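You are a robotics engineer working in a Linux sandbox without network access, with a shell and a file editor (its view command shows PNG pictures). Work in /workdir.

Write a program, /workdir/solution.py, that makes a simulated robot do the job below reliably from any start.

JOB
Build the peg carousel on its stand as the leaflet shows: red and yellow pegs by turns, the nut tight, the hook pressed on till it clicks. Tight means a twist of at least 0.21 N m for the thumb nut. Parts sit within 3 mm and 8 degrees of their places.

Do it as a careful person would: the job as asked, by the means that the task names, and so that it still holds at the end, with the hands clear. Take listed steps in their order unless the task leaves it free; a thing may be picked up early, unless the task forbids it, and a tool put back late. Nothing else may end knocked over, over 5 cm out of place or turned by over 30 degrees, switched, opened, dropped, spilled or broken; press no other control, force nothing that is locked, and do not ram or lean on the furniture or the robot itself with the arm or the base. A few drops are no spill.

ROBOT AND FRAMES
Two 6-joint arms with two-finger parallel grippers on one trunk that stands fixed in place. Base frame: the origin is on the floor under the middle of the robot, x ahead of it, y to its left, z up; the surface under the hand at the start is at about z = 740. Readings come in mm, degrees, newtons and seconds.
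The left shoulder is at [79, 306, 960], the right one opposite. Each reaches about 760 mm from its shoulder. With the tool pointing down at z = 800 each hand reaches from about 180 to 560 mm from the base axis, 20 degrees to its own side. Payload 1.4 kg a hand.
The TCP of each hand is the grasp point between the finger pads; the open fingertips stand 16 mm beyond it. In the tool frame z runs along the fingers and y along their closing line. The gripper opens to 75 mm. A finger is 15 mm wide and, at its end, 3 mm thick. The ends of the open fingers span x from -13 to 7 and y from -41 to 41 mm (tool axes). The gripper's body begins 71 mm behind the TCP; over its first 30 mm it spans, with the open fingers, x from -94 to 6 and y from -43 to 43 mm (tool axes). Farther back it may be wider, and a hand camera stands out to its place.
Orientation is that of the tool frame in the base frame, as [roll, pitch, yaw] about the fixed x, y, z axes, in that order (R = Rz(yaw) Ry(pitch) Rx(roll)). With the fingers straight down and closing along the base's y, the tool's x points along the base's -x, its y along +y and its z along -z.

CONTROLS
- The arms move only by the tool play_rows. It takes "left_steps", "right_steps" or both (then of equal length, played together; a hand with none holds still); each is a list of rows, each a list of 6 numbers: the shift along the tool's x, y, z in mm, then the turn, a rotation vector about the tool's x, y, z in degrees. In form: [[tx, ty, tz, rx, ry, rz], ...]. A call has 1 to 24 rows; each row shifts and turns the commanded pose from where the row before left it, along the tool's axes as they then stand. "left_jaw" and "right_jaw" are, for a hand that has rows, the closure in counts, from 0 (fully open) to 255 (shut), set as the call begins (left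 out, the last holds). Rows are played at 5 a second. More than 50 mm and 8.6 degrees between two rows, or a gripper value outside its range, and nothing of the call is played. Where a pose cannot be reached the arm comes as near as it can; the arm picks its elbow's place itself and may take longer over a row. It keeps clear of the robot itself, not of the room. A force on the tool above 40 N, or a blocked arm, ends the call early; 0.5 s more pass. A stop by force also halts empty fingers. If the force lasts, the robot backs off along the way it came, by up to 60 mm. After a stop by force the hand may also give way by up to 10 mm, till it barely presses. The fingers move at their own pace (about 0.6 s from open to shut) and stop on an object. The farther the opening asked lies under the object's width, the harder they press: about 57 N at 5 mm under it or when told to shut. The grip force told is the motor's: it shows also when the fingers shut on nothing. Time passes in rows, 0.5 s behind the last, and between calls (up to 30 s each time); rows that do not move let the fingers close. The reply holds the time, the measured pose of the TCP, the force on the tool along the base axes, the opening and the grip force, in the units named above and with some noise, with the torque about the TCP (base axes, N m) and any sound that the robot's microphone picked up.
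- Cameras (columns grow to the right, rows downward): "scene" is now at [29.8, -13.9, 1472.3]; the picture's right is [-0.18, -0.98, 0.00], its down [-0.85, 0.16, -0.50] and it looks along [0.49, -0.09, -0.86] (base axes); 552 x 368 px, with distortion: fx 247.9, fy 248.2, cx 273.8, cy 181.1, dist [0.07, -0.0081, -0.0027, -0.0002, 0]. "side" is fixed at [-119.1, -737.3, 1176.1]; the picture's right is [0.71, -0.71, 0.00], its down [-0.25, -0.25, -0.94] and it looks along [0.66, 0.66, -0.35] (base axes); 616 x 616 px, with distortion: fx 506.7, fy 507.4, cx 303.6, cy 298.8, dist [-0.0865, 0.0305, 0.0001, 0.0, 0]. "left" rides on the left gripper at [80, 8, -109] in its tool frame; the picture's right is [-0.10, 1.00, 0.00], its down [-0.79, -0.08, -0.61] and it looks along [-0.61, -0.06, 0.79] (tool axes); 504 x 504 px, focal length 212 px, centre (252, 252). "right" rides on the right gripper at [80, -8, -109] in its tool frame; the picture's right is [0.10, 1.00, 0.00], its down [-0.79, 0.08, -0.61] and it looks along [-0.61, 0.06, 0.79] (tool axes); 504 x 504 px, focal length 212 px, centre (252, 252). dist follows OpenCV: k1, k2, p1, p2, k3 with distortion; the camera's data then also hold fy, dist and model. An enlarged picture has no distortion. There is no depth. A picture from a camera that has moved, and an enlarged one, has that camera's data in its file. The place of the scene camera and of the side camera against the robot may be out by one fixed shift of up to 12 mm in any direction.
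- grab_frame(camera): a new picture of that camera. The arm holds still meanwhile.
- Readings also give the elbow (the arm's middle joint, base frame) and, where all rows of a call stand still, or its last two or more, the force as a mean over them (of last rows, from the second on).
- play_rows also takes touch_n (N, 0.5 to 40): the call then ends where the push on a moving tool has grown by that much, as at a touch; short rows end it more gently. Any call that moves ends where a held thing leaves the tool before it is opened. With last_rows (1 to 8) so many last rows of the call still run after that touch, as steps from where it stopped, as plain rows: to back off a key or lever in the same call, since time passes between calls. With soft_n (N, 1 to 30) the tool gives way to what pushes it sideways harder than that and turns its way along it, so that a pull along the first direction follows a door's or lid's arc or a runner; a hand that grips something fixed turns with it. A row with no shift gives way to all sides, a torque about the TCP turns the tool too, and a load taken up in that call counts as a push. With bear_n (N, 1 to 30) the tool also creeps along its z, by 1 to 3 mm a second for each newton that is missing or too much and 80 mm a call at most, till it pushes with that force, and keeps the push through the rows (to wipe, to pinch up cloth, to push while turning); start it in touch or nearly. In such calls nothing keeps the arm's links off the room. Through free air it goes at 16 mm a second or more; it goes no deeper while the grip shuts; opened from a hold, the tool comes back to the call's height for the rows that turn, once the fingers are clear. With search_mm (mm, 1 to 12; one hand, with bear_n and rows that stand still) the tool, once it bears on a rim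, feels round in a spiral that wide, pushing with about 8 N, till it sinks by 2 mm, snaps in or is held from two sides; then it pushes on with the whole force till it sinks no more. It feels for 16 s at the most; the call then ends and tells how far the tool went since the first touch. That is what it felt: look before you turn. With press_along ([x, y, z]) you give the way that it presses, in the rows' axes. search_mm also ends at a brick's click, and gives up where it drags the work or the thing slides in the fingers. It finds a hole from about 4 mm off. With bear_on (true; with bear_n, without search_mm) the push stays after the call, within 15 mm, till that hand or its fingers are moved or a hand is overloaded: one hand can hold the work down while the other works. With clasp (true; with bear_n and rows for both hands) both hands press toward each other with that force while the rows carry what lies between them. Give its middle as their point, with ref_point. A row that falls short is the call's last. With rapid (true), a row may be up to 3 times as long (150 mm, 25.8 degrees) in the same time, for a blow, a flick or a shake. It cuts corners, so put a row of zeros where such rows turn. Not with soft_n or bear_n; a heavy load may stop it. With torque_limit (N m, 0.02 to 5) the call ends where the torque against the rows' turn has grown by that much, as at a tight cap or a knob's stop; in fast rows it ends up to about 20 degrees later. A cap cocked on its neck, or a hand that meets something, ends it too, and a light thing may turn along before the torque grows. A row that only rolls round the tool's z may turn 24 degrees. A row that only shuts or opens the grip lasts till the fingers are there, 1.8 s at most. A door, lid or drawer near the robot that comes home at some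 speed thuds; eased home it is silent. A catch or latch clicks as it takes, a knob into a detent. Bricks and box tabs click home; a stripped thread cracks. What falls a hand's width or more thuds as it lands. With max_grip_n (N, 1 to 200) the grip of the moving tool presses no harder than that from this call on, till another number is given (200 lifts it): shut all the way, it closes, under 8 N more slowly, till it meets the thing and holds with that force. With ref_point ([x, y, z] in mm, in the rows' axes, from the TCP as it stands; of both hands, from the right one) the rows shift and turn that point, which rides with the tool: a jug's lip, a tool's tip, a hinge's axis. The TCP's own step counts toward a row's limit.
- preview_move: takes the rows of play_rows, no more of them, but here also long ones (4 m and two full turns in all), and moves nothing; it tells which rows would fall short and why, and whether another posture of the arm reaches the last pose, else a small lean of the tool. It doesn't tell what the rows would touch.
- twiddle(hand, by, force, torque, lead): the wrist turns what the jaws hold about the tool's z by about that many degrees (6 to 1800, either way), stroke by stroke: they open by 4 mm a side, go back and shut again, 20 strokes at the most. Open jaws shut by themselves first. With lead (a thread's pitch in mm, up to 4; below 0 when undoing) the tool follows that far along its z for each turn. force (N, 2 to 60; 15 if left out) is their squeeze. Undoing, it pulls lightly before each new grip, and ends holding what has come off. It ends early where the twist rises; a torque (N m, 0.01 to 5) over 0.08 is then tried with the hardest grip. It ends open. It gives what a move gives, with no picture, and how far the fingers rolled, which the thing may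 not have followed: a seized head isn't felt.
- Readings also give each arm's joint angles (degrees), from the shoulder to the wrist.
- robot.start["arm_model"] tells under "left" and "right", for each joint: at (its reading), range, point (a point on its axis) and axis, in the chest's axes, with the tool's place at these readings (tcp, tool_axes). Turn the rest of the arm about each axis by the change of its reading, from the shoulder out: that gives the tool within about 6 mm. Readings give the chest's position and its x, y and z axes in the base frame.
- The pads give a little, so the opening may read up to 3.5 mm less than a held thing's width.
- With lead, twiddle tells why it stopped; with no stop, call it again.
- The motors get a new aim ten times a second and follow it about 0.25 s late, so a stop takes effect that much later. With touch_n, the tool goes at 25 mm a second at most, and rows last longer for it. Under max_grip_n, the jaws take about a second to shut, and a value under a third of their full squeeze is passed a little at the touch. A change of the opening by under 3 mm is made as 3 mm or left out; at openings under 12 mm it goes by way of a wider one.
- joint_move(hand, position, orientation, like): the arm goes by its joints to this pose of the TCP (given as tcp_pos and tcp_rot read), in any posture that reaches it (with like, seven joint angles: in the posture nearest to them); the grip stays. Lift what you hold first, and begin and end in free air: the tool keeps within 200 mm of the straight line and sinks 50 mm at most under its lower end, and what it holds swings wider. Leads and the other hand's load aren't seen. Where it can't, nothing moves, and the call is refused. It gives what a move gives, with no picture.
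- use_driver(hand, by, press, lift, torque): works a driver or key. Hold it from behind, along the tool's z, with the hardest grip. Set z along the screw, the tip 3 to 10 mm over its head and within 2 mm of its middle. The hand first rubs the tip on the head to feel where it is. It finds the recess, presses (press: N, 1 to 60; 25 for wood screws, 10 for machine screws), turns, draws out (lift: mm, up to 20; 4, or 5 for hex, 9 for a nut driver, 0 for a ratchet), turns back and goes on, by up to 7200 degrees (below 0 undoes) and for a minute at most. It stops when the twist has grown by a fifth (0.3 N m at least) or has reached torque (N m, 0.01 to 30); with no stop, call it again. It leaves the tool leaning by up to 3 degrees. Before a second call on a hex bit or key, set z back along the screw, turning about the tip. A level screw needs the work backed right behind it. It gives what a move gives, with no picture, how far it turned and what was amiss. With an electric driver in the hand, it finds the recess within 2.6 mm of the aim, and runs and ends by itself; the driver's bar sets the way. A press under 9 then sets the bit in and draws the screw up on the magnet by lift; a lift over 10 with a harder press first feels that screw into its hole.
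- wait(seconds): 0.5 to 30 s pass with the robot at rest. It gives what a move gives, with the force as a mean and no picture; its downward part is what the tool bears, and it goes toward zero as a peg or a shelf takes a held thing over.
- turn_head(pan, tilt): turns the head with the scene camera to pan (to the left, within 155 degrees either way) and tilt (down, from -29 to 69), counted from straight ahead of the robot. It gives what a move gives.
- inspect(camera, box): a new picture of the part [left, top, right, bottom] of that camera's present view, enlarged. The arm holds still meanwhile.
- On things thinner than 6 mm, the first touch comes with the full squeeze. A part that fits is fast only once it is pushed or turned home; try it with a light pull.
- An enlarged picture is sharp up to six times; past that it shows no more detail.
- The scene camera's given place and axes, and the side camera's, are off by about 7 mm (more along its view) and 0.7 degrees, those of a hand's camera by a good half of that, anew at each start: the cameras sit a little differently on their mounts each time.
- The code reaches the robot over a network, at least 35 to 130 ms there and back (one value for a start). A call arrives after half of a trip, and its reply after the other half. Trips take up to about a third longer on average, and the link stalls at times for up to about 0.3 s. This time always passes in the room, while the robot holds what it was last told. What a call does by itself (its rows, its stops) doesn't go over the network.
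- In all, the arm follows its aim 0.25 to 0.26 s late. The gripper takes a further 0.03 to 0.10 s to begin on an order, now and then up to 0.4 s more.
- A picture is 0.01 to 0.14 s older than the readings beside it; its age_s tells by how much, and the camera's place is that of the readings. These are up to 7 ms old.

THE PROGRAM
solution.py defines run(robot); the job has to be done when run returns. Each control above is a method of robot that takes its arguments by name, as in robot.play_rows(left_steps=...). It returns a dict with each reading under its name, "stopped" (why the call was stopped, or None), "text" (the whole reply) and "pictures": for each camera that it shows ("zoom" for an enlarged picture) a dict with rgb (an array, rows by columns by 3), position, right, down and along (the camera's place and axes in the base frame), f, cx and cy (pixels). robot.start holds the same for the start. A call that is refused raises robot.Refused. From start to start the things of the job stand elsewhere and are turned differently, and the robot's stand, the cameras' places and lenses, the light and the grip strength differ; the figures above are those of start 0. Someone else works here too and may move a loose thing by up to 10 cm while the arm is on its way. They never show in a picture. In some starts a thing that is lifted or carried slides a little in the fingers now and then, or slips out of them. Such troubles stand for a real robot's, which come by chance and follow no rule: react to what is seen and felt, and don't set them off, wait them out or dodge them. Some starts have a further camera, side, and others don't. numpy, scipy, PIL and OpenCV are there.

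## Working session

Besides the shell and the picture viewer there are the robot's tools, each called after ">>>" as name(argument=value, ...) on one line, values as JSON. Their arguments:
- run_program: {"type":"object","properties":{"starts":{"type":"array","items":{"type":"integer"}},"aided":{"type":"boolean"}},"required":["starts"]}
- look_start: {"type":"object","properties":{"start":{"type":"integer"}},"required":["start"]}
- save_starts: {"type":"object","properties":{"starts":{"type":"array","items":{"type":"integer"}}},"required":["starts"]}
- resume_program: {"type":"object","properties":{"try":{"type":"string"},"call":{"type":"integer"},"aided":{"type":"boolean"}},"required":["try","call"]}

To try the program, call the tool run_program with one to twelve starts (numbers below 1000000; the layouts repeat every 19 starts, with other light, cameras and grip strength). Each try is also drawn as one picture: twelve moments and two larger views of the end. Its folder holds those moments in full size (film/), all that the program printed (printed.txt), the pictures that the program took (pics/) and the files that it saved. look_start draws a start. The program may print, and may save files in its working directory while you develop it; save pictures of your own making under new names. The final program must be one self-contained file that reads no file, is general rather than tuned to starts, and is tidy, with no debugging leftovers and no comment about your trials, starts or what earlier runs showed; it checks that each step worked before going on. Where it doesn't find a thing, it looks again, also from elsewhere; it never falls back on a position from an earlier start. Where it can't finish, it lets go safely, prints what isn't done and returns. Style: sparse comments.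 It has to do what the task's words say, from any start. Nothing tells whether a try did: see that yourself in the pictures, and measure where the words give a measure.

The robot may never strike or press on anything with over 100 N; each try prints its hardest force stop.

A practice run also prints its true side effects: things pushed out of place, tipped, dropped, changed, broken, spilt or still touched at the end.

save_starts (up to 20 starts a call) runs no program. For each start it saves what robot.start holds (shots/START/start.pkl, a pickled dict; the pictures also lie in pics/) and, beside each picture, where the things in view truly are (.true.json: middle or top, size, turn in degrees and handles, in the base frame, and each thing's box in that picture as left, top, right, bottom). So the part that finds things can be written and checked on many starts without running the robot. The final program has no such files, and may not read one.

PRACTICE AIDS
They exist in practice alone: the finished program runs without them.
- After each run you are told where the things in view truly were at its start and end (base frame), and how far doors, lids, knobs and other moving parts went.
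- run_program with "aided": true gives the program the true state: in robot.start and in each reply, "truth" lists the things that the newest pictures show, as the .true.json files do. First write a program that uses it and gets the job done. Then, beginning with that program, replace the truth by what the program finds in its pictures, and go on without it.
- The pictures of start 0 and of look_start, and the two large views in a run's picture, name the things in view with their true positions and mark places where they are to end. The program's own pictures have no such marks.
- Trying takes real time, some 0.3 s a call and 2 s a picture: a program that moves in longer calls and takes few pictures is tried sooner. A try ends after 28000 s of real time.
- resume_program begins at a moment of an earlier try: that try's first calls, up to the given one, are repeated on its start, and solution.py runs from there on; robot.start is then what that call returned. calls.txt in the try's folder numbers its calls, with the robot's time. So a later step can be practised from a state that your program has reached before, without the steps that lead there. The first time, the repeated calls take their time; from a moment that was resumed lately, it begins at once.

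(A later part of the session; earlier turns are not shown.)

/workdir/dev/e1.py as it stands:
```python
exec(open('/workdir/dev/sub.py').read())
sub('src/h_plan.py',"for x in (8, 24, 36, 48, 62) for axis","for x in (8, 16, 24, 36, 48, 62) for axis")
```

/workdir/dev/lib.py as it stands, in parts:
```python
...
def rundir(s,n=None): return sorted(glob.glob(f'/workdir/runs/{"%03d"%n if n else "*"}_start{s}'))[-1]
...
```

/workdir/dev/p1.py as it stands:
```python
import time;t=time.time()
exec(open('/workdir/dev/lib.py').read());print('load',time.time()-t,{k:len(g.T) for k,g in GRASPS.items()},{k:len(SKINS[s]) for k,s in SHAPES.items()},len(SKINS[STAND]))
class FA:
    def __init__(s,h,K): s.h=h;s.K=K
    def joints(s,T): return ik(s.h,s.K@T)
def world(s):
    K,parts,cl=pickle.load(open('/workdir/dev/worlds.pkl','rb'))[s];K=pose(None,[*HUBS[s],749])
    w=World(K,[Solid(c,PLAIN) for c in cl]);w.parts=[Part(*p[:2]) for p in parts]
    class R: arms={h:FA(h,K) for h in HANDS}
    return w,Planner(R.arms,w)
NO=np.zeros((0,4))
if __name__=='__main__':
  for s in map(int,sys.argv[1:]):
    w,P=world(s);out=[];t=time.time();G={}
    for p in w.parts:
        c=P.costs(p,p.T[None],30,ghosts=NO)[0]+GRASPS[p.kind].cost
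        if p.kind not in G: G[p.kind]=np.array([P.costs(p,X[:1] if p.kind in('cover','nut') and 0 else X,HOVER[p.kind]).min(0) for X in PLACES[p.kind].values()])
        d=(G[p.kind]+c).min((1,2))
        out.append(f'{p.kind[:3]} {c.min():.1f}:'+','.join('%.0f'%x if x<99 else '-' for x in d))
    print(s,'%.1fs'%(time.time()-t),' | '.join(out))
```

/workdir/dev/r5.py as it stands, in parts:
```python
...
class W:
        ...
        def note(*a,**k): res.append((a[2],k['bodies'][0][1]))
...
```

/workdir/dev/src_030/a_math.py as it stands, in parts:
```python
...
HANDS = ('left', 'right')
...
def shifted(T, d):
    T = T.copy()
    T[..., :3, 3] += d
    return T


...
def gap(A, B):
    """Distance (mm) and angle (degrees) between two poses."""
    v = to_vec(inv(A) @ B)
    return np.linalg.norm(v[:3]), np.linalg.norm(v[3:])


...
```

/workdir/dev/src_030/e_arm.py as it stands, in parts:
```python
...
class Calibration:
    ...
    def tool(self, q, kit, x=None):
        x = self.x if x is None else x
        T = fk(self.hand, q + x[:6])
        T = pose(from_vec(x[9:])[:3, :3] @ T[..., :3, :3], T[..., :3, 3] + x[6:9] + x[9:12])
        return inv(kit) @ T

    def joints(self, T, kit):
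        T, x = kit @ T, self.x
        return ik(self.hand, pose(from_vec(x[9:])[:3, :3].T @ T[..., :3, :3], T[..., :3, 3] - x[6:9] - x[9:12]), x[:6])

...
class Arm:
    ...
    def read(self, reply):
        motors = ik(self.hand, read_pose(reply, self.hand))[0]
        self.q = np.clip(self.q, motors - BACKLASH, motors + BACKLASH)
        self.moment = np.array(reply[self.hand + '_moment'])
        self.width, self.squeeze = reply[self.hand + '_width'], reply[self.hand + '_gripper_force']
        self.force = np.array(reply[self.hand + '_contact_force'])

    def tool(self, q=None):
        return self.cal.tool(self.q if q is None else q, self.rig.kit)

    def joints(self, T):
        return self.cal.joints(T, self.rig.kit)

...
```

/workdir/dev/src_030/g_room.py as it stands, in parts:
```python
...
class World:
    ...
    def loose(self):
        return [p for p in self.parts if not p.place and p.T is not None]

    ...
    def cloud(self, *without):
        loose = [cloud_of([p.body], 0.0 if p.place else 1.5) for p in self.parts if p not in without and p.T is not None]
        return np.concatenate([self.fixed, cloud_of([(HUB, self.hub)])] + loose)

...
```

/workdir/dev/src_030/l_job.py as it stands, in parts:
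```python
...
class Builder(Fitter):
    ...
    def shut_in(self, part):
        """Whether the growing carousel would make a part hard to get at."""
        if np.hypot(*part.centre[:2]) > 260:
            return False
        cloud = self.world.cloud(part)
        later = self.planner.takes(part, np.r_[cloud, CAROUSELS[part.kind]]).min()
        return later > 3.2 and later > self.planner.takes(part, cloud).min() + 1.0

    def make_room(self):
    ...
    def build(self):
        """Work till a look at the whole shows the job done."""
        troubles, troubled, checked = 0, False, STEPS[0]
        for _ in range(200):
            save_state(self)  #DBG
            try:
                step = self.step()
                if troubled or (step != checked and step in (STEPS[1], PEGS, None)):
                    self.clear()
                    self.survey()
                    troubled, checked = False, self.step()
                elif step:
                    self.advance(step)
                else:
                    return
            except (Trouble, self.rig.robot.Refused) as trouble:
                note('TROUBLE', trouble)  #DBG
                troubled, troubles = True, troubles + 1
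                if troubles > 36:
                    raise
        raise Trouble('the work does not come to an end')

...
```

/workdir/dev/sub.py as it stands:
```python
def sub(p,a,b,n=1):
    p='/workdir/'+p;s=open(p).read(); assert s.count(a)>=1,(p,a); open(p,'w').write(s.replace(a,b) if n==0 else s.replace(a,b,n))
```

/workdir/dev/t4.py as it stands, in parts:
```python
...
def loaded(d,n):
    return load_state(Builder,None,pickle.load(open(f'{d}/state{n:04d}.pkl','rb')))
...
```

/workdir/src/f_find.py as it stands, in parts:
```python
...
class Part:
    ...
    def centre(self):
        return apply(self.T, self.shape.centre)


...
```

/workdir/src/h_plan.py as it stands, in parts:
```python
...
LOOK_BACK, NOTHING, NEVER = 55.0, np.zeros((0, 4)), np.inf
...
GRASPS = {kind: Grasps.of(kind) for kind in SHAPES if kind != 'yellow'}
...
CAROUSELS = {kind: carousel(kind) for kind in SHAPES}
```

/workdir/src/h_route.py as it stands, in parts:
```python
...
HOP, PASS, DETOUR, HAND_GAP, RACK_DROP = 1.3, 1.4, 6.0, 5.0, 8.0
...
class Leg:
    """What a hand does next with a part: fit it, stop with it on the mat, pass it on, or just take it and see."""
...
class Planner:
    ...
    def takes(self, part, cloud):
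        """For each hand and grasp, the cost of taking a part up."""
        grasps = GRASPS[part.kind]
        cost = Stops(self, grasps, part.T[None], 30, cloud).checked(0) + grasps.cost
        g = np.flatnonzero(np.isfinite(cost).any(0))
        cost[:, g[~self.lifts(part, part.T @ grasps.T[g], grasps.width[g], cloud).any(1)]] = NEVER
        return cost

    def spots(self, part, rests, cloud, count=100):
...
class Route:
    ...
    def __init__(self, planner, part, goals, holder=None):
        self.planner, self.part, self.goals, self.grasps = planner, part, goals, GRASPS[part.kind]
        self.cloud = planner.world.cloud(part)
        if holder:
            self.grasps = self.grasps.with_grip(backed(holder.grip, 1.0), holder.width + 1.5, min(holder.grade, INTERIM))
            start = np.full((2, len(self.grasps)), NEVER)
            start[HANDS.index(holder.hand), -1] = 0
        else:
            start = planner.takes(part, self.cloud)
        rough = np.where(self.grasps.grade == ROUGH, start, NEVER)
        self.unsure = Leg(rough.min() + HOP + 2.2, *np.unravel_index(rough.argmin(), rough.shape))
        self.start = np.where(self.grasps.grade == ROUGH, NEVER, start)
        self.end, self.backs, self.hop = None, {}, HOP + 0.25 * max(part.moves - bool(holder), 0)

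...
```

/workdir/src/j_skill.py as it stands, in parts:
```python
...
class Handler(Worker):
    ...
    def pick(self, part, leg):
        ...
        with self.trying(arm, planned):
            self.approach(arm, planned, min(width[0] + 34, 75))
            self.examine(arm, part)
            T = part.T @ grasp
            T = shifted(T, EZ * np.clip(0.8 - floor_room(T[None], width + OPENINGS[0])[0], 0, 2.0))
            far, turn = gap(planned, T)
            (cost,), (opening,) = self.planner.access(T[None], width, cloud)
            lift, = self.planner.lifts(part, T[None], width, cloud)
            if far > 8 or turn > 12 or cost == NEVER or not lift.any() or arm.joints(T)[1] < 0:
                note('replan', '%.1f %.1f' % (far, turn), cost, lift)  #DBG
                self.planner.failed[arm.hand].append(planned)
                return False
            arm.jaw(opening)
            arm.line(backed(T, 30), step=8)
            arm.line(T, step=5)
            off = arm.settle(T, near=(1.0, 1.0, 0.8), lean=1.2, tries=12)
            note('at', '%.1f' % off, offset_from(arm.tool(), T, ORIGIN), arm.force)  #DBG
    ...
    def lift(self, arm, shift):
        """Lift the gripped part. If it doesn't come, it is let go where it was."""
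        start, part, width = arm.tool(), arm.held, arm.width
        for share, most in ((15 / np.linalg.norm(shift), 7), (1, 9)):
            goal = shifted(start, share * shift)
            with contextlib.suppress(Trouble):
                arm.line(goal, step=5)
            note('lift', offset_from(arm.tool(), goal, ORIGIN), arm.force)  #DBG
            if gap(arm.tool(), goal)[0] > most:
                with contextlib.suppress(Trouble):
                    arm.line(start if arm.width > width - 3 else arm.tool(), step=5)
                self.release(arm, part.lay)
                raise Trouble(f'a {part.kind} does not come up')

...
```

```bash
cd /workdir; cat > /tmp/e.py <<'EOF'
exec(open('/workdir/dev/sub.py').read())
sub('src/h_route.py','''        cost[:, g[~self.lifts(part, part.T @ grasps.T[g], grasps.width[g], cloud).any(1)]] = NEVER
        return cost
''','''        T = part.T @ grasps.T[g]
        lifts = self.lifts(part, T, grasps.width[g], cloud)
        for h, hand in enumerate(HANDS):
            cost[h, g[~lifts.any(1) | (self.arms[hand].joints(shifted(T, lifts))[1] < 1)]] = NEVER
        return cost
''')
sub('src/h_route.py','''        self.unsure = Leg(rough.min() + HOP + 2.2, *np''','''        self.unsure = Leg(rough.min() + HOP + 2.2 + 1.5 * part.moves, *np''')
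sub('src/j_skill.py','''or not lift.any() or arm.joints(T)[1] < 0:''','''or not lift.any() or arm.joints(np.array([T, shifted(T, lift)]))[1].min() < -0.5:''')
sub('src/j_skill.py','''        for share, most in ((15 / np.linalg.norm(shift), 7), (1, 9)):
''','''        for share in (15 / np.linalg.norm(shift), 1):
''')
sub('src/j_skill.py','''            if gap(arm.tool(), goal)[0] > most:
''','''            short = gap(arm.tool(), goal)[0]
            if short > 20 or short > 6 and arm.force[2] < -6:
''')
EOF
python3 /tmp/e.py; grep -n "def line" -A22 src/e_arm.py; grep -E "plan|TROUBLE|slide" runs/030_start27/out.txt | cut -c1-150 | head -70
```

```text
144:    def line(self, T, step=6.0, **options):
145-        """Go straight to a pose."""
146-        now = self.tool()
147-        far, turn = gap(now, T)
148-        count = int(max(far / step, turn / step * 2)) + 1
149-        self.follow(self.joints(blend(now, T, np.arange(1, count + 1) / count))[0], **options)
150-
151-    def settle(self, T, point=(0, 0, 0), near=(0.5, 0.5, 0.7), lean=0.8, tries=10):
152-        """Bring a point of the tool to where it is at pose T. Returns the error left, in tolerances (outward, across, up)."""
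153-        out = self.outward(T)
154-        scale = block_diag(np.array([out, np.cross(EZ, out), EZ]) / np.c_[list(near)], np.eye(3) / lean)
155-        for n in range(tries + 1):
156-            error = scale @ offset_from(T, self.tool(), point)
157-            if np.abs(error).max() < 1 or n == tries:
158-                return np.abs(error).max()
159-            if n == 6 and np.abs(error).max() > 3:
160-                self.rig.relax()
161-            J = scale @ self.rates(self.q, point)
162-            turn = np.linalg.solve(J.T @ J + np.eye(6) * 0.5, J.T @ error)
163-            self.follow([self.q + turn * min(1, 3 / np.abs(turn).max())], trust=0.8)
164-
165-    def jaw(self, opening, force=200):
166-        """Set the fingers. As they let go the aim goes slack, so that friction keeps the arm where it is."""
39 74s plan arm [-81. 376.  10.]  left stop 2.8 cpu 2.1 
51 102s plan arm held  left stop 3.1 cpu 0.8 
57 113s plan arm [-113.   96.    7.]  right fit 0.7 cpu 1.9 
75 155s plan arm held  right fit 0.3 cpu 0.0 
100 189s plan arm [-105.  172.    7.]  right fit 0.9 cpu 1.3 
119 228s plan arm held  right fit 0.3 cpu 0.0 
141 257s plan arm [-67. 244.  18.]  left stop 2.3 cpu 2.0 
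157 289s plan arm held  left stop 1.8 cpu 0.5 
163 301s plan arm [-136.  103.    7.]  right fit 0.4 cpu 1.6 
178 337s plan arm held  right fit 0.2 cpu 0.0 
203 369s plan arm [ 48. 266.  15.]  left stop 2.7 cpu 2.2 
218 402s plan arm held  left stop 2.4 cpu 1.0 
224 413s plan arm [-116.  105.    7.]  right fit 0.6 cpu 1.0 
243 446s plan arm held  right fit 0.5 cpu 0.0 
270 479s plan arm [ 25. 101.   7.]  left take 5.0 cpu 0.2 
270 479s plan arm [129. 131.   7.]  left take 5.3 cpu 0.3 
289 515s TROUBLE a arm does not come up 
304 524s plan arm [129. 131.   7.]  left take 5.2 cpu 0.3 
309 550s TROUBLE a arm is not where it was 
324 562s plan arm [128. 131.   7.]  left take 5.3 cpu 0.3 
340 600s plan arm held  left stop 1.9 cpu 0.6 
346 616s plan arm [-137.   73.    7.]  right fit 0.2 cpu 1.5 
364 651s plan arm held  right fit 0.1 cpu 0.0 
437 806s plan arm [ 37. 102.   7.]  left take 5.7 cpu 0.2 
451 831s TROUBLE a arm does not come up 
515 966s plan arm [ 47. 169.  45.]  left pass 2.4 cpu 1.8 
520 980s TROUBLE a arm is not where it was 
588 1123s TROUBLE no arm is seen 
607 1152s plan arm [ 42. 155.  49.]  left pass 2.5 cpu 2.0 
612 1169s replan 107.4 99.9 inf [0. 0. 0.] 
612 1169s plan arm [38. 92.  9.]  left take 8.1 cpu 0.1 
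616 1182s TROUBLE a arm is not where it was 
647 1244s plan arm [ 43. 154.  50.]  right pass 2.7 cpu 2.1 
654 1272s TROUBLE a arm is not where it was 
681 1326s plan arm [ 40. 104.  17.]  left take 5.3 cpu 0.5 
688 1348s replan 2.3 13.9 0.0 [22.82  0.   38.79] 
688 1348s plan arm [ 40. 110.   7.]  left take 6.1 cpu 0.2 
691 1354s replan 8.5 2.1 0.0 [23.42  9.7  43.1 ] 
691 1354s plan arm [ 35. 104.   6.]  left take 6.8 cpu 0.2 
707 1388s TROUBLE a arm does not come up 
731 1425s plan arm [ 26. 145.  45.]  left pass 2.5 cpu 2.1 
735 1439s TROUBLE a arm is not where it was 
781 1538s plan arm [-181. -329.   17.]  right pass 3.7 cpu 2.0 
785 1549s TROUBLE a arm is not where it was 
831 1643s plan arm [-176. -286.   15.]  right fit 1.9 cpu 1.2 
838 1664s TROUBLE a arm is not where it was 
904 1801s plan arm [-181. -328.   17.]  right pass 3.0 cpu 1.6 
908 1812s TROUBLE a arm is not where it was 
948 1876s plan arm [ 51. 167.  44.]  left pass 3.0 cpu 1.8 
953 1891s TROUBLE a arm is not where it was 
989 1959s plan arm [ 279. -592.   15.]  left take inf cpu 0.0 
    way = plan_slide(self.planner, part)
  File "solution.py", line 1833, in plan_slide
    stops = Stops(planner, grasps, np.array(ends), 30, np.r_[cloud, CAROUSELS[part.kind]])
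```

```bash
cd /workdir; export OMP_NUM_THREADS=1; ls runs/030_start27/state* | head -8; cat dev/t4.py | head -50; grep -E "^(28[0-9]|44[5-9]|45[01]|70[0-7]) " runs/030_start27/out.txt | cut -c1-170
```

```text
runs/030_start27/state0039.pkl
runs/030_start27/state0057.pkl
runs/030_start27/state0100.pkl
runs/030_start27/state0141.pkl
runs/030_start27/state0163.pkl
runs/030_start27/state0203.pkl
runs/030_start27/state0224.pkl
runs/030_start27/state0270.pkl
exec(open('/workdir/dev/lib.py').read())
_n=note
exec(open('/workdir/dev/xp.py').read().replace("Rig.call = _counted",""))
def note(*a,**k): print(*a)
def loaded(d,n):
    return load_state(Builder,None,pickle.load(open(f'{d}/state{n:04d}.pkl','rb')))
if __name__=='__main__':
  w=loaded(rundir(1,24),int(sys.argv[1]))
  part=[p for p in w.world.parts if p.place][-1]
  for arm in w.arms.values():
    points=apply(part.T,SKINS[part.shape][::20])
    rays = POSTS @ arm.mount[:3, :3] @ GAZE
    n = np.repeat(np.flatnonzero((rays[:, 2] < -0.22) & (rays[:, 2] > -0.75)), 3)
    rays, distance = rays[n], np.resize([280.0, 360, 450], len(n))
    eyes = points.mean(0) - rays * distance[:, None]
    q, margin = arm.joints(pose(POSTS[n], eyes - POSTS[n] @ arm.mount[:3, 3]))
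    links = link_points(arm.hand, q)[:, 2:]
    a=margin>6;b=a&((links[..., 0] > 230) | (np.abs(links[..., 1]) > 280)).all(1)
    print(arm.hand,arm.q,len(n),a.sum(),b.sum())
    Q=q[b];T=arm.tool(Q);other=w.other(arm)
    cloud=np.r_[w.world.cloud(),gripper_cloud(other.tool(),other.width)]
    apart = np.linalg.norm(link_points(arm.hand, Q)[:, :, None] - link_points(other.hand, other.q), axis=-1).min((1, 2))
    for name,r in dict(g=gripper_room(T, arm.width, cloud), f=floor_room(T, arm.width), w=w.world.wrist_room(arm.hand, Q), a=(apart - 120) / 2).items(): print('  ',name,(r>19).sum(),np.percentile(r,[10,50,90]) if len(r) else '')
282 505s grip width 11.0 of 16.2 [ 2.62 -1.63 -0.31  0.01 -0.32  0.2 ] 
283 506s lift [-1.82 -0.8  -0.85  0.09  0.2   0.18] [-6.5  2.7  0. ] 
284 509s relax 
286 511s lift [-27.33   0.61 -49.72   0.19   6.29   1.79] [ 3.  -2.4 -0.6] 
289 515s TROUBLE a arm does not come up 
289 515s STATE 289 real 1091 
289 515s travel left 33 -31.8 [ 95. -10. 105.  80.   0.   0.] 
445 822s refit arm [ 0.78  0.   94.  ] [ 0.49 -0.18  0.18  0.1   0.5   0.16]  [v125]
447 826s grip width 10.6 of 16.2 [ 0.69 -1.26  2.76 -0.38 -0.4  -0.11] 
448 827s lift [-4.1  -0.43 -9.06  0.37  1.06 -0.15] [-0.2 -0.4 -3.3] 
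451 831s TROUBLE a arm does not come up 
451 831s STATE 451 real 1710 
451 831s travel left 34 -1.5 [ 95. -10. 105.  80.   0.   0.] 
700 1375s refit arm [  0.72   0.04 191.  ] [0.22 0.05 0.13 0.07 0.42 0.08]  [v199]
702 1378s grip width 15.4 of 16.2 [ 1.5  -1.16  3.65 -0.33 -0.8  -0.19] 
703 1380s lift [-0.68  0.45 -2.3   0.14  0.18  0.13] [-5.9  0.  -0.6] 
704 1382s lift [-13.92   1.76 -20.88   1.61   3.4   -0.2 ] [-7.5  0.1 -2.4] 
707 1388s TROUBLE a arm does not come up 
707 1388s STATE 707 real 2693 
707 1388s travel left 44 -14.8 [ 95. -10. 105.  80.   0.   0.] 
```

```bash
cd /workdir; cat dev/xp.py; cat dev/p4.py
```

```text
import pickle, traceback
np.set_printoptions(precision=2, suppress=True, linewidth=200)
_T0, LIMIT = time.time(), 9999
_LOG = {'f': None, 'n': 0, 'rig': None}


def note(*a, view=None, bodies=(), views=()):
    if _LOG['f'] is None:
        _LOG['f'] = open('out.txt', 'w')
    tag = ''
    for view in [view] * (view is not None) + list(views):
        _LOG['n'] += 1
        tag += ' [v%03d]' % _LOG['n']
        im = np.clip(view.rgb, 0, 255).astype(np.uint8)[..., ::-1].copy()
        names = {id(s): k for k, s in dict(SHAPES, STAND=STAND, HUB=HUB, PALM=PALM, F1=FINGERS[1], F0=FINGERS[-1], CAMERA=CAMERA).items()}
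        pickle.dump(dict(jpg=cv2.imencode('.jpg', im, [1, 96])[1], f=view.f, c=view.c, T=view.T, gains=view.gains,
                         blind=[(names[id(s)], T) for s, T in view.blind], others=[(names[id(s)], T) for s, T in view.others],
                         world=[(names[id(s)], T) for s, T in _LOG['w'].world.bodies()] if _LOG['w'].world else [], bodies=[(names[id(s)], T) for s, T in bodies]),
                    open('v%03d.pkl' % _LOG['n'], 'wb'))
    rig = _LOG['rig']
    print('%d %.0fs' % (rig.count, getattr(rig, 'last', {}).get('time_s', 0)) if rig else '', *a, tag, file=_LOG['f'], flush=True)


_call = Rig.call


def _counted(self, name, **k):
    _LOG['rig'] = self
    self.count = getattr(self, 'count', 0) + 1
    t0 = time.time()
    r = _call(self, name, **k)
    if 'c' not in _LOG:
        _LOG['c'] = open('calls.pkl', 'wb')
    pickle.dump(dict(n=self.count, name=name, k=k, t0=t0, t1=time.time(), aim={h: a.aim for h, a in self.arms.items()},
                     r={a: b for a, b in r.items() if a != 'pictures'}), _LOG['c'])
    _LOG['c'].flush()
    if 'left_tcp_pos' in r:
        self.last = r
    odd = [l for l in r.get('text', '').split('\n') if any(x in l.lower() for x in ('sound', 'click', 'thud', 'short', 'crack', 'hear'))]
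    if r.get('stopped') or odd:
        note('!!', name, r.get('stopped'), odd)
    return r


Rig.call = _counted


def save_state(w):
    st = dict(kit=w.rig.kit, frame=w.frame, scene=(w.scene.T, w.scene.gains), hub=w.world.hub, clutter=[s.points for s in w.world.clutter[:-1]],
              parts=[dict((k, v) for k, v in p.__dict__.items() if k != 'shape') for p in w.world.parts], count=w.rig.count, failed=w.planner.failed,
              reply={k: v for k, v in w.rig.last.items() if k != 'pictures'},
              extra={k: v for k, v in w.__dict__.items() if isinstance(v, (int, float, bool, str, set, np.ndarray))},
              arms={h: dict(cal=a.cal.__dict__, held=w.world.parts.index(a.held) if a.held else None,
                            rest={k: v for k, v in a.__dict__.items() if k not in ('cal', 'held', 'rig')}) for h, a in w.arms.items()})
    pickle.dump(st, open('state%04d.pkl' % w.rig.count, 'wb'))
    note('STATE', w.rig.count, 'real %.0f' % (time.time() - _T0))
    if time.time() - _T0 > LIMIT:
        raise TimeoutError


def load_state(cls, robot, st):
    class Fake:
        start = dict(st['reply'], pictures={h: dict(right=EX, down=EY, along=EZ, position=ORIGIN, f=1, cx=1, cy=1, rgb=np.zeros((2, 2, 3))) for h in HANDS + ('scene',)})
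    w = cls(Fake)
    w.rig.robot, w.rig.kit, w.frame, w.rig.count, w.rig.last = robot, st['kit'], st['frame'], st['count'], st['reply']
    w.__dict__.update(st['extra'])
    w.scene = type('S', (), dict(T=st['scene'][0], gains=st['scene'][1]))
    w.world = World(st['kit'], [Solid(p, PLAIN) for p in st['clutter']])
    w.world.hub = st['hub']
    w.head = st['kit'] @ w.scene.T if w.head is None else w.head
    w.planner = Planner(w.arms, w.world)
    w.planner.failed = st['failed']
    _LOG['w'] = w
    for d in st['parts']:
        p = Part(d['kind'], STILL)
        p.__dict__.update(d)
        w.world.parts.append(p)
    for h, d in st['arms'].items():
        a = w.arms[h]
        a.__dict__.update(d['rest'])
        a.cal.__dict__.update(d['cal'])
        a.held = None if d['held'] is None else w.world.parts[d['held']]
    _LOG['rig'] = w.rig
    return w
# offline: whole-job plans
exec(open('/workdir/dev/p1.py').read().split("if __name__")[0])
class Ar:
    def __init__(s,h): s.hand=h;s.held=None
class Sim(Builder):
    def __init__(s,n): s.world,s.planner=world(n);s.arms={h:Ar(h) for h in HANDS};s.log=[]
    def pick(s,part,leg):
        a=s.arms[leg.hand];G=GRASPS[part.kind];a.grip,a.width,a.grade=G.T[leg.g],G.width[leg.g]-1.5,G.grade[leg.g]
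        s.log.append(f' |{part.kind[:3]}{leg.hand[0].upper()}{leg.cost:.1f}'+'?'*int(a.grade==ROUGH))
        if a.grade==ROUGH: a.grip,a.grade=squared(a.grip)[int(abs(a.grip[2,1])>.707)];a.width=11
        part.lay=part.T@G.T[leg.g]@inv(a.grip);a.held=part;part.T=None;part.passed=False;part.moves+=1;return True
    def hand_over(s,a,leg):
        b=s.arms[OTHER[a.hand]];G=GRASPS[a.held.kind];g=leg.detail;b.grip,b.width,b.grade=G.T[g],G.width[g]-1.5,G.grade[g];b.held,a.held=a.held,None;s.log.append('P');b.held.passed=True;return b
    def put_down(s,a,T):
        p=a.held;a.held=None;p.passed=False;s.log.append('S' if steady(p.kind,T) else 's')
        if not steady(p.kind,T):
            r=max((X for X,_ in RESTS[p.kind]),key=lambda X:X[2,:3]@T[2,:3]);R=swing(T[:3,:3]@r[2,:3],EZ)@T[:3,:3];X=resting(p.kind,R);T=shifted(X,(apply(T,p.shape.centre)-apply(X,p.shape.centre))*[1,1,0])
        p.T=p.lay=T
    def fit(s,a,place,seat,drop): p=a.held;p.T=p.lay=s.seat(place,seat);p.place=place;p.passed=False;p.fast=p.kind=='hook';a.held=None;s.log.append('F%d'%(place[1]//30) if place else 'H');return True
    def tighten(s,p):
        p.fast=True
    def survey(s): pass
    def slide(s,p,h,T,d): p.T=p.lay=shifted(p.T,d);p.moves+=1;s.log.append(f' |DRAG{p.kind}')
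if __name__=='__main__':
  for n in map(int,sys.argv[1:] or range(19)):
    s=Sim(n);t=time.time()
    try:
        for _ in range(34):
            if not s.step(): break
            s.advance(s.step())
    except Trouble as e: s.log.append(' TROUBLE %s'%e)
    print(n,'%.0fs'%(time.time()-t),''.join(s.log),flush=True)
```

```bash
cd /workdir; export OMP_NUM_THREADS=1; cat > dev/q5.py <<'EOF'
exec(open('/workdir/dev/t4.py').read().split("if __name__")[0])
for n in (39,100,270):
  w=loaded(rundir('27',30),n);P=w.planner
  for p in w.world.loose():
    if np.hypot(*p.centre[:2])<260:
        c=w.world.cloud(p);G=GRASPS[p.kind]
        a,b=P.takes(p,c),P.takes(p,np.r_[c,CAROUSELS[p.kind]])
        print(n,p.kind,p.centre.round(),[round(float(a[:,G.grade==k].min(initial=99)),1) for k in range(3)],[round(float(b[:,G.grade==k].min(initial=99)),1) for k in range(3)])
EOF
python3 dev/q5.py
```

```text
39 hook [  -0. -227.    8.] [0.7, 1.2, 99.0] [0.7, 1.2, 99.0]
39 red [ -88. -206.   32.] [0.3, 2.2, 99.0] [0.3, 2.2, 99.0]
39 yellow [-129. -175.   32.] [1.0, 99.0, 99.0] [1.5, 99.0, 99.0]
39 nut [  38. -175.    5.] [0.4, 99.0, 99.0] [0.4, 99.0, 99.0]
39 arm [-67. 244.  18.] [0.4, 1.5, 1.1] [0.4, 1.5, 1.1]
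39 arm [-105.  172.    7.] [0.1, 1.9, 1.1] [0.1, 2.3, 1.1]
39 arm [129. 131.   7.] [99.0, 99.0, 1.8] [99.0, 99.0, 1.8]
39 arm [ 25. 101.   7.] [99.0, 99.0, 1.3] [99.0, 99.0, 2.1]
100 hook [  -0. -227.    8.] [0.7, 1.2, 99.0] [0.7, 1.2, 99.0]
100 red [ -88. -206.   32.] [0.3, 2.2, 99.0] [0.3, 2.2, 99.0]
100 yellow [-129. -175.   32.] [1.0, 99.0, 99.0] [1.5, 99.0, 99.0]
100 nut [  38. -175.    5.] [0.4, 99.0, 99.0] [0.4, 99.0, 99.0]
100 arm [-67. 244.  18.] [0.4, 1.5, 1.1] [0.4, 1.5, 1.1]
100 arm [-105.  172.    7.] [0.1, 1.9, 1.1] [0.1, 2.3, 1.1]
100 arm [129. 131.   7.] [99.0, 99.0, 1.8] [99.0, 99.0, 1.8]
100 arm [ 25. 101.   7.] [99.0, 99.0, 1.3] [99.0, 99.0, 2.1]
270 hook [  -0. -227.    8.] [0.7, 1.2, 99.0] [0.7, 1.2, 99.0]
270 red [ -88. -206.   32.] [0.3, 2.2, 99.0] [0.3, 2.2, 99.0]
270 yellow [-129. -175.   32.] [1.0, 99.0, 99.0] [1.5, 99.0, 99.0]
270 nut [  38. -175.    5.] [0.4, 99.0, 99.0] [0.4, 99.0, 99.0]
270 arm [129. 131.   7.] [99.0, 99.0, 1.8] [99.0, 99.0, 1.8]
270 arm [ 25. 101.   7.] [99.0, 99.0, 1.7] [99.0, 99.0, 2.1]
```

```bash
cd /workdir; cat > /tmp/e.py <<'EOF'
exec(open('/workdir/dev/sub.py').read())
sub('src/l_job.py','''        later = self.planner.takes(part, np.r_[cloud, CAROUSELS[part.kind]]).min()
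        return later > 3.2 and later > self.planner.takes(part, cloud).min() + 1.0
''','''        now, later = (self.planner.takes(part, near).min() for near in (cloud, np.r_[cloud, CAROUSELS[part.kind]]))
        return later > (now + 0.5 if part.kind == 'arm' else max(now + 1.0, 3.2))
''')
sub('src/l_job.py','''            except (Trouble, self.rig.robot.Refused) as trouble:
                note('TROUBLE', trouble)  #DBG
''','''            except (Trouble, self.rig.robot.Refused, ArithmeticError, LookupError, ValueError) as trouble:  #DBG
                note('TROUBLE', trouble, '' if isinstance(trouble, Trouble) else traceback.format_exc())  #DBG
#FIN            except (Trouble, self.rig.robot.Refused, ArithmeticError, LookupError, ValueError):
''')
EOF
python3 /tmp/e.py; cat dev/mk.sh dev/full.py; grep -n -B12 -A3 "get round a cover" runs/030_start24/out.txt | cut -c1-190 | head -75
```

```text
#!/bin/bash
# [LIMIT=s] mk.sh exp.py [state.pkl]: build solution.py from src + experiment
cd /workdir; cat src/[a-l]_*.py dev/xp.py $1 | sed "s/@LIMIT@/${LIMIT:-6000}/" > solution.py
if [ -n "$2" ]; then python3 -c "
import base64,sys
print('STATE = pickle.loads(__import__(\"base64\").b64decode(%r))' % base64.b64encode(open('$2','rb').read()))" >> solution.py; fi
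python3 -m py_compile solution.py


def run(robot):
    global LIMIT
    LIMIT = @LIMIT@
    try:
        if 'STATE' in globals():
            w = load_state(Builder, robot, STATE)
        else:
            w = _LOG['w'] = Builder(robot)
            w.begin()
        w.build()
    except Exception:
        note(traceback.format_exc())
    note('UNDONE', w.undone())
    print('UNDONE', w.undone())
296-390 678s STATE 390 real 1524 
297-390 678s plan cover [ 196. -349.   -1.]  right fit 1.0 cpu 0.4 
298-390 678s travel right 32 -14.2 [  9.  48.  96. -14. -16. -15.] 
299-392 692s in sight 0.55 
300-392 692s travel right 6 -14.8 [13. 46. 83. 10. -4. -7.] 
301-394 694s look right sup 0.73 0.73 n 80 tries 0 doubt 4 [ 0.76  0.2   0.8   0.26 -0.08 -0.17]  [v119]
302-395 694s examine cover mean 0.90 sup 0.70 0 [-0.27 -2.03 -1.97  0.14  0.04 -3.1 ]  [v120]
303-395 694s travel right 6 -14.7 [  9.  48.  96. -14. -16. -15.] 
304-397 698s look right sup 0.77 0.77 n 191 tries 1 doubt 4 [ 0.36  1.12  2.43  0.33 -0.11 -0.05]  [v121]
305-406 708s relax 
306-414 715s relax 
307-416 717s at 4.1 [ 3.14 -0.12  3.29  0.44 -1.38 -0.04] [-3.5 -0.4  1.7] 
308:417 719s TROUBLE the fingers do not get round a cover 
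309-417 719s STATE 417 real 1592 
310-417 719s travel right 32 -16.3 [-95. -10. 105.  80.   0.   0.] 
311-432 727s scene 0.87 
--
317-432 727s shows ('arm', 330) 0.9 px [  0.83   0.17 171.  ] 
318-432 727s shows ('arm', 270) 0.4 px [  0.93   0.13 191.  ] 
319-432 727s shows ('arm', 210) 0.8 px [  0.98   0.07 196.  ] 
320-432 727s survey [('cover', [197.0, -350.0, -3.0], 0), ('hook', [38.0, -124.0, 9.0], 1), ('red', [-81.0, -338.0, 32.0], 0), ('red', [-63.0, -150.0, 32.0], 0), ('red', [-16.0, -256.0, 32.0
321-432 727s STATE 432 real 1621 
322-432 727s plan cover [ 197. -350.   -3.]  right fit 1.7 cpu 0.4 
323-433 734s travel right 33 -9.8 [19. 50. 86.  1. 14. 12.] 
324-435 742s in sight 0.84 
325-436 742s look right sup 0.99 0.99 n 48 tries 1 doubt 4 [ 1.29  1.08  1.79  0.24 -0.13 -0.16]  [v123]
326-437 742s examine cover mean 0.73 sup 0.71 0 [-1.77 -0.2   1.59  0.1   0.03  0.1 ]  [v124]
327-452 759s at 2.2 [ 1.58  0.52  1.74  0.2  -0.77  0.03] [6.1 3.1 0. ] 
328-453 759s refit cover [  0.18   0.09 200.  ] [-0.01  0.8   0.12  0.76 -0.54 -0.01]  [v125]
329:454 761s TROUBLE the fingers do not get round a cover 
330-454 761s STATE 454 real 1670 
331-454 761s travel right 33 -6.9 [-95. -10. 105.  80.   0.   0.] 
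332-469 770s scene 0.87 
--
361-510 818s shows ('arm', 330) 0.8 px [  0.83   0.17 171.  ] 
362-510 818s shows ('arm', 270) 0.4 px [  0.93   0.13 191.  ] 
363-510 818s shows ('arm', 210) 0.8 px [  0.98   0.07 196.  ] 
364-510 818s survey [('cover', [199.0, -350.0, -2.0], 0), ('hook', [38.0, -124.0, 9.0], 1), ('red', [-81.0, -338.0, 32.0], 0), ('red', [-63.0, -150.0, 31.0], 0), ('red', [-16.0, -256.0, 32.0
365-510 818s STATE 510 real 1792 
366-510 818s plan cover [ 199. -350.   -2.]  right fit 2.6 cpu 0.4 
367-511 826s travel right 33 -28.0 [18. 49. 86.  0. 13. 12.] 
368-513 834s in sight 0.81 
369-514 834s look right sup 0.98 0.98 n 49 tries 1 doubt 4 [ 1.01  0.54  1.72  0.22 -0.11 -0.17]  [v131]
370-515 834s examine cover mean 0.80 sup 0.75 0 [-0.18 -0.34  0.1  -0.17  0.23 -0.24]  [v132]
371-530 851s at 1.9 [ 0.65  0.31  1.49  0.05 -0.33 -0.02] [-2.3  0.   2.4] 
372-531 851s refit cover [  0.39   0.21 199.  ] [ 1.18  0.08  0.63 -0.01  0.23  0.2 ]  [v133]
373:532 853s TROUBLE the fingers do not get round a cover 
374-532 853s STATE 532 real 1845 
375-532 853s travel right 33 -25.3 [-95. -10. 105.  80.   0.   0.] 
376-547 862s scene 0.87 
--
436-639 972s shows ('arm', 330) 0.9 px [  0.83   0.17 171.  ] 
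437-639 972s shows ('arm', 270) 0.4 px [  0.93   0.13 191.  ] 
438-639 972s shows ('arm', 210) 0.8 px [  0.98   0.07 196.  ] 
439-639 972s survey [('cover', [199.0, -354.0, -2.0], 0), ('hook', [37.0, -124.0, 10.0], 0), ('red', [-81.0, -338.0, 32.0], 0), ('red', [-63.0, -150.0, 31.0], 0), ('red', [-16.0, -256.0, 31.
440-639 972s STATE 639 real 2081 
441-639 972s plan cover [ 199. -354.   -2.]  right fit 3.9 cpu 0.4 
442-640 979s travel right 33 -1.5 [22. 52. 82.  3. 27. 25.] 
443-642 987s in sight 0.69 
444-643 987s look right sup 1.00 1.00 n 44 tries 0 doubt 4 [ 0.45  0.13  0.89  0.1  -0.08 -0.07]  [v145]
445-644 987s examine cover mean 0.54 sup 0.69 0 [-1.16 -0.11  0.76 -0.15  0.42  0.05]  [v146]
446-659 1003s at 1.5 [ 0.87  0.18  1.18 -0.07 -0.22  0.03] [-1.  -0.7  2.2] 
447-660 1003s refit cover [  0.29   0.16 196.  ] [ 0.54  0.3   0.19 -0.07  0.04 -0.07]  [v147]
448:661 1006s TROUBLE the fingers do not get round a cover 
449-661 1006s STATE 661 real 2135 
450-662 1007s travel right 33 -10.9 [-95. -10. 105.  80.   0.   0.] 
451-677 1015s scene 0.87 
--
485-722 1071s shows ('arm', 270) 0.4 px [  0.93   0.13 191.  ] 
486-722 1071s shows ('arm', 210) 0.8 px [  0.98   0.07 196.  ] 
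487-722 1071s survey [('cover', [200.0, -355.0, -1.0], 0), ('hook', [37.0, -124.0, 10.0], 0), ('red', [-81.0, -338.0, 32.0], 0), ('red', [-63.0, -150.0, 31.0], 0), ('red', [-16.0, -256.0, 31
488-722 1071s STATE 722 real 2269 
489-722 1071s plan cover [ 200. -355.   -1.]  right fit 5.0 cpu 0.4 
490-723 1079s travel right 33 -1.5 [22. 52. 82.  4. 27. 25.] 
491-725 1087s in sight 0.70 
```

```bash
cd /workdir; export OMP_NUM_THREADS=1; python3 dev/v2.py 3 420 24:30/124 24:30/125 24:30/133 24:30/147 24:30/156 24:30/169; grep -n "def refit" -A16 src/i_see.py; grep -E "^(8[0-9][0-9]) " runs/030_start24/out.txt | grep -v shows | cut -c1-160 | head -30
```

```text
237:    def refit(self, part, views, info):
238-        """Fit a part's pose anew, if the views show it well enough."""
239-        views, px = [view.shaded(COLOURS[part.kind]) for view in views], window(views[-1], part.centre, 1)[2]
240-        T, _, support = fit_body(views, part.shape, part.T, [(part.T, info)],
241-                                 np.clip(np.array([4, 2, 1]) * px, 2.5, 20), self.world.bodies(part))
242-        note('refit', part.kind, support, offset_from(T, part.T, part.shape.centre), view=views[-1], bodies=[(part.shape, T)])  #DBG
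243-        if support[0] > 0.4:
244-            part.T = T
245-        return support[0] > 0.4
246-
247-    # ---- hand cameras
248-
249-    def hand_view(self, arm, box=None):
250-        other, held = self.other(arm), [(a.held.shape, a.load()) for a in self.arms.values() if a.held]
251-        return View(self.rig.picture(arm.hand, box), arm.tool() @ arm.mount, arm.gains, gripper_bodies(inv(arm.mount), arm.width),
252-                    gripper_bodies(other.tool(), other.width) + [(CAMERA, other.tool())], self.world.bodies() + held)
253-
802 1164s scene 0.87 
802 1164s board [-0.05  0.03  0.06 -0.04  0.02 -0.01 -0.03 -0.12] 
802 1164s hub [-0.01 -0.12  0.    0.   -0.    0.2 ] [  0.86   0.24 120.  ] 
802 1164s survey [('cover', [201.0, -354.0, -2.0], 0), ('hook', [37.0, -124.0, 11.0], 0), ('red', [-81.0, -338.0, 32.0], 0), ('red', [-63.0, -150.0, 31.0], 0), 
802 1164s STATE 802 real 2445 
802 1164s plan cover [ 201. -354.   -2.]  right fit 5.4 cpu 0.5 
803 1172s travel right 34 -21.3 [  1.  61.  66.  20. -43. -48.] 
805 1180s in sight 0.54 
805 1180s travel right 5 -21.3 [  4.  65.  46.  44. -32. -50.] 
807 1182s look right sup 0.75 0.75 n 687 tries 0 doubt 4 [-0.31  0.11  0.44  0.32  0.01 -0.26]  [v162]
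808 1182s examine cover mean 0.96 sup 0.80 0 [-1.01  1.07  0.3   0.11  0.26  0.07]  [v163]
808 1182s travel right 5 -20.8 [  1.  61.  66.  20. -42. -48.] 
810 1184s look right sup 0.68 0.68 n 638 tries 0 doubt 4 [-0.34  0.03  0.41  0.29  0.05 -0.  ]  [v164]
825 1200s at 2.4 [ 1.01  1.04  1.89  0.76 -0.66  0.13] [2.6 0.8 2.8] 
826 1200s refit cover [  0.73   0.09 211.  ] [ 0.43  0.26  0.71  0.14 -0.13 -0.02]  [v165]
827 1202s grip width 28.9 of 30.0 [ 0.26  0.76  0.62  0.62 -0.48  0.09] 
828 1204s lift [-2.26 -2.01 -9.3  -0.66  0.92 -0.42] [-3.   0.5 -1.1] 
831 1208s TROUBLE a cover does not come up 
831 1208s STATE 831 real 2513 
831 1208s travel right 34 -12.5 [-95. -10. 105.  80.   0.   0.] 
846 1217s scene 0.87 
846 1217s board [-0.05  0.03  0.06 -0.04  0.02 -0.02 -0.03 -0.12] 
846 1217s hub [-0.   -0.12  0.    0.   -0.    0.22] [  0.86   0.24 120.  ] 
846 1217s survey [('cover', [201.0, -354.0, -2.0], 0), ('hook', [37.0, -124.0, 11.0], 0), ('red', [-81.0, -338.0, 32.0], 0), ('red', [-63.0, -150.0, 31.0], 0), 
846 1217s STATE 846 real 2542 
846 1217s plan cover [ 201. -354.   -2.]  right fit 6.2 cpu 0.5 
847 1224s travel right 33 -1.5 [22. 52. 82.  4. 26. 25.] 
849 1233s in sight 0.76 
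850 1233s look right sup 0.98 0.98 n 43 tries 0 doubt 4 [ 0.24  0.09  0.4   0.02 -0.05 -0.03]  [v167]
851 1233s examine cover mean 0.74 sup 0.76 0 [-0.96 -0.3   0.25 -0.07  0.1   0.03]  [v168]
```

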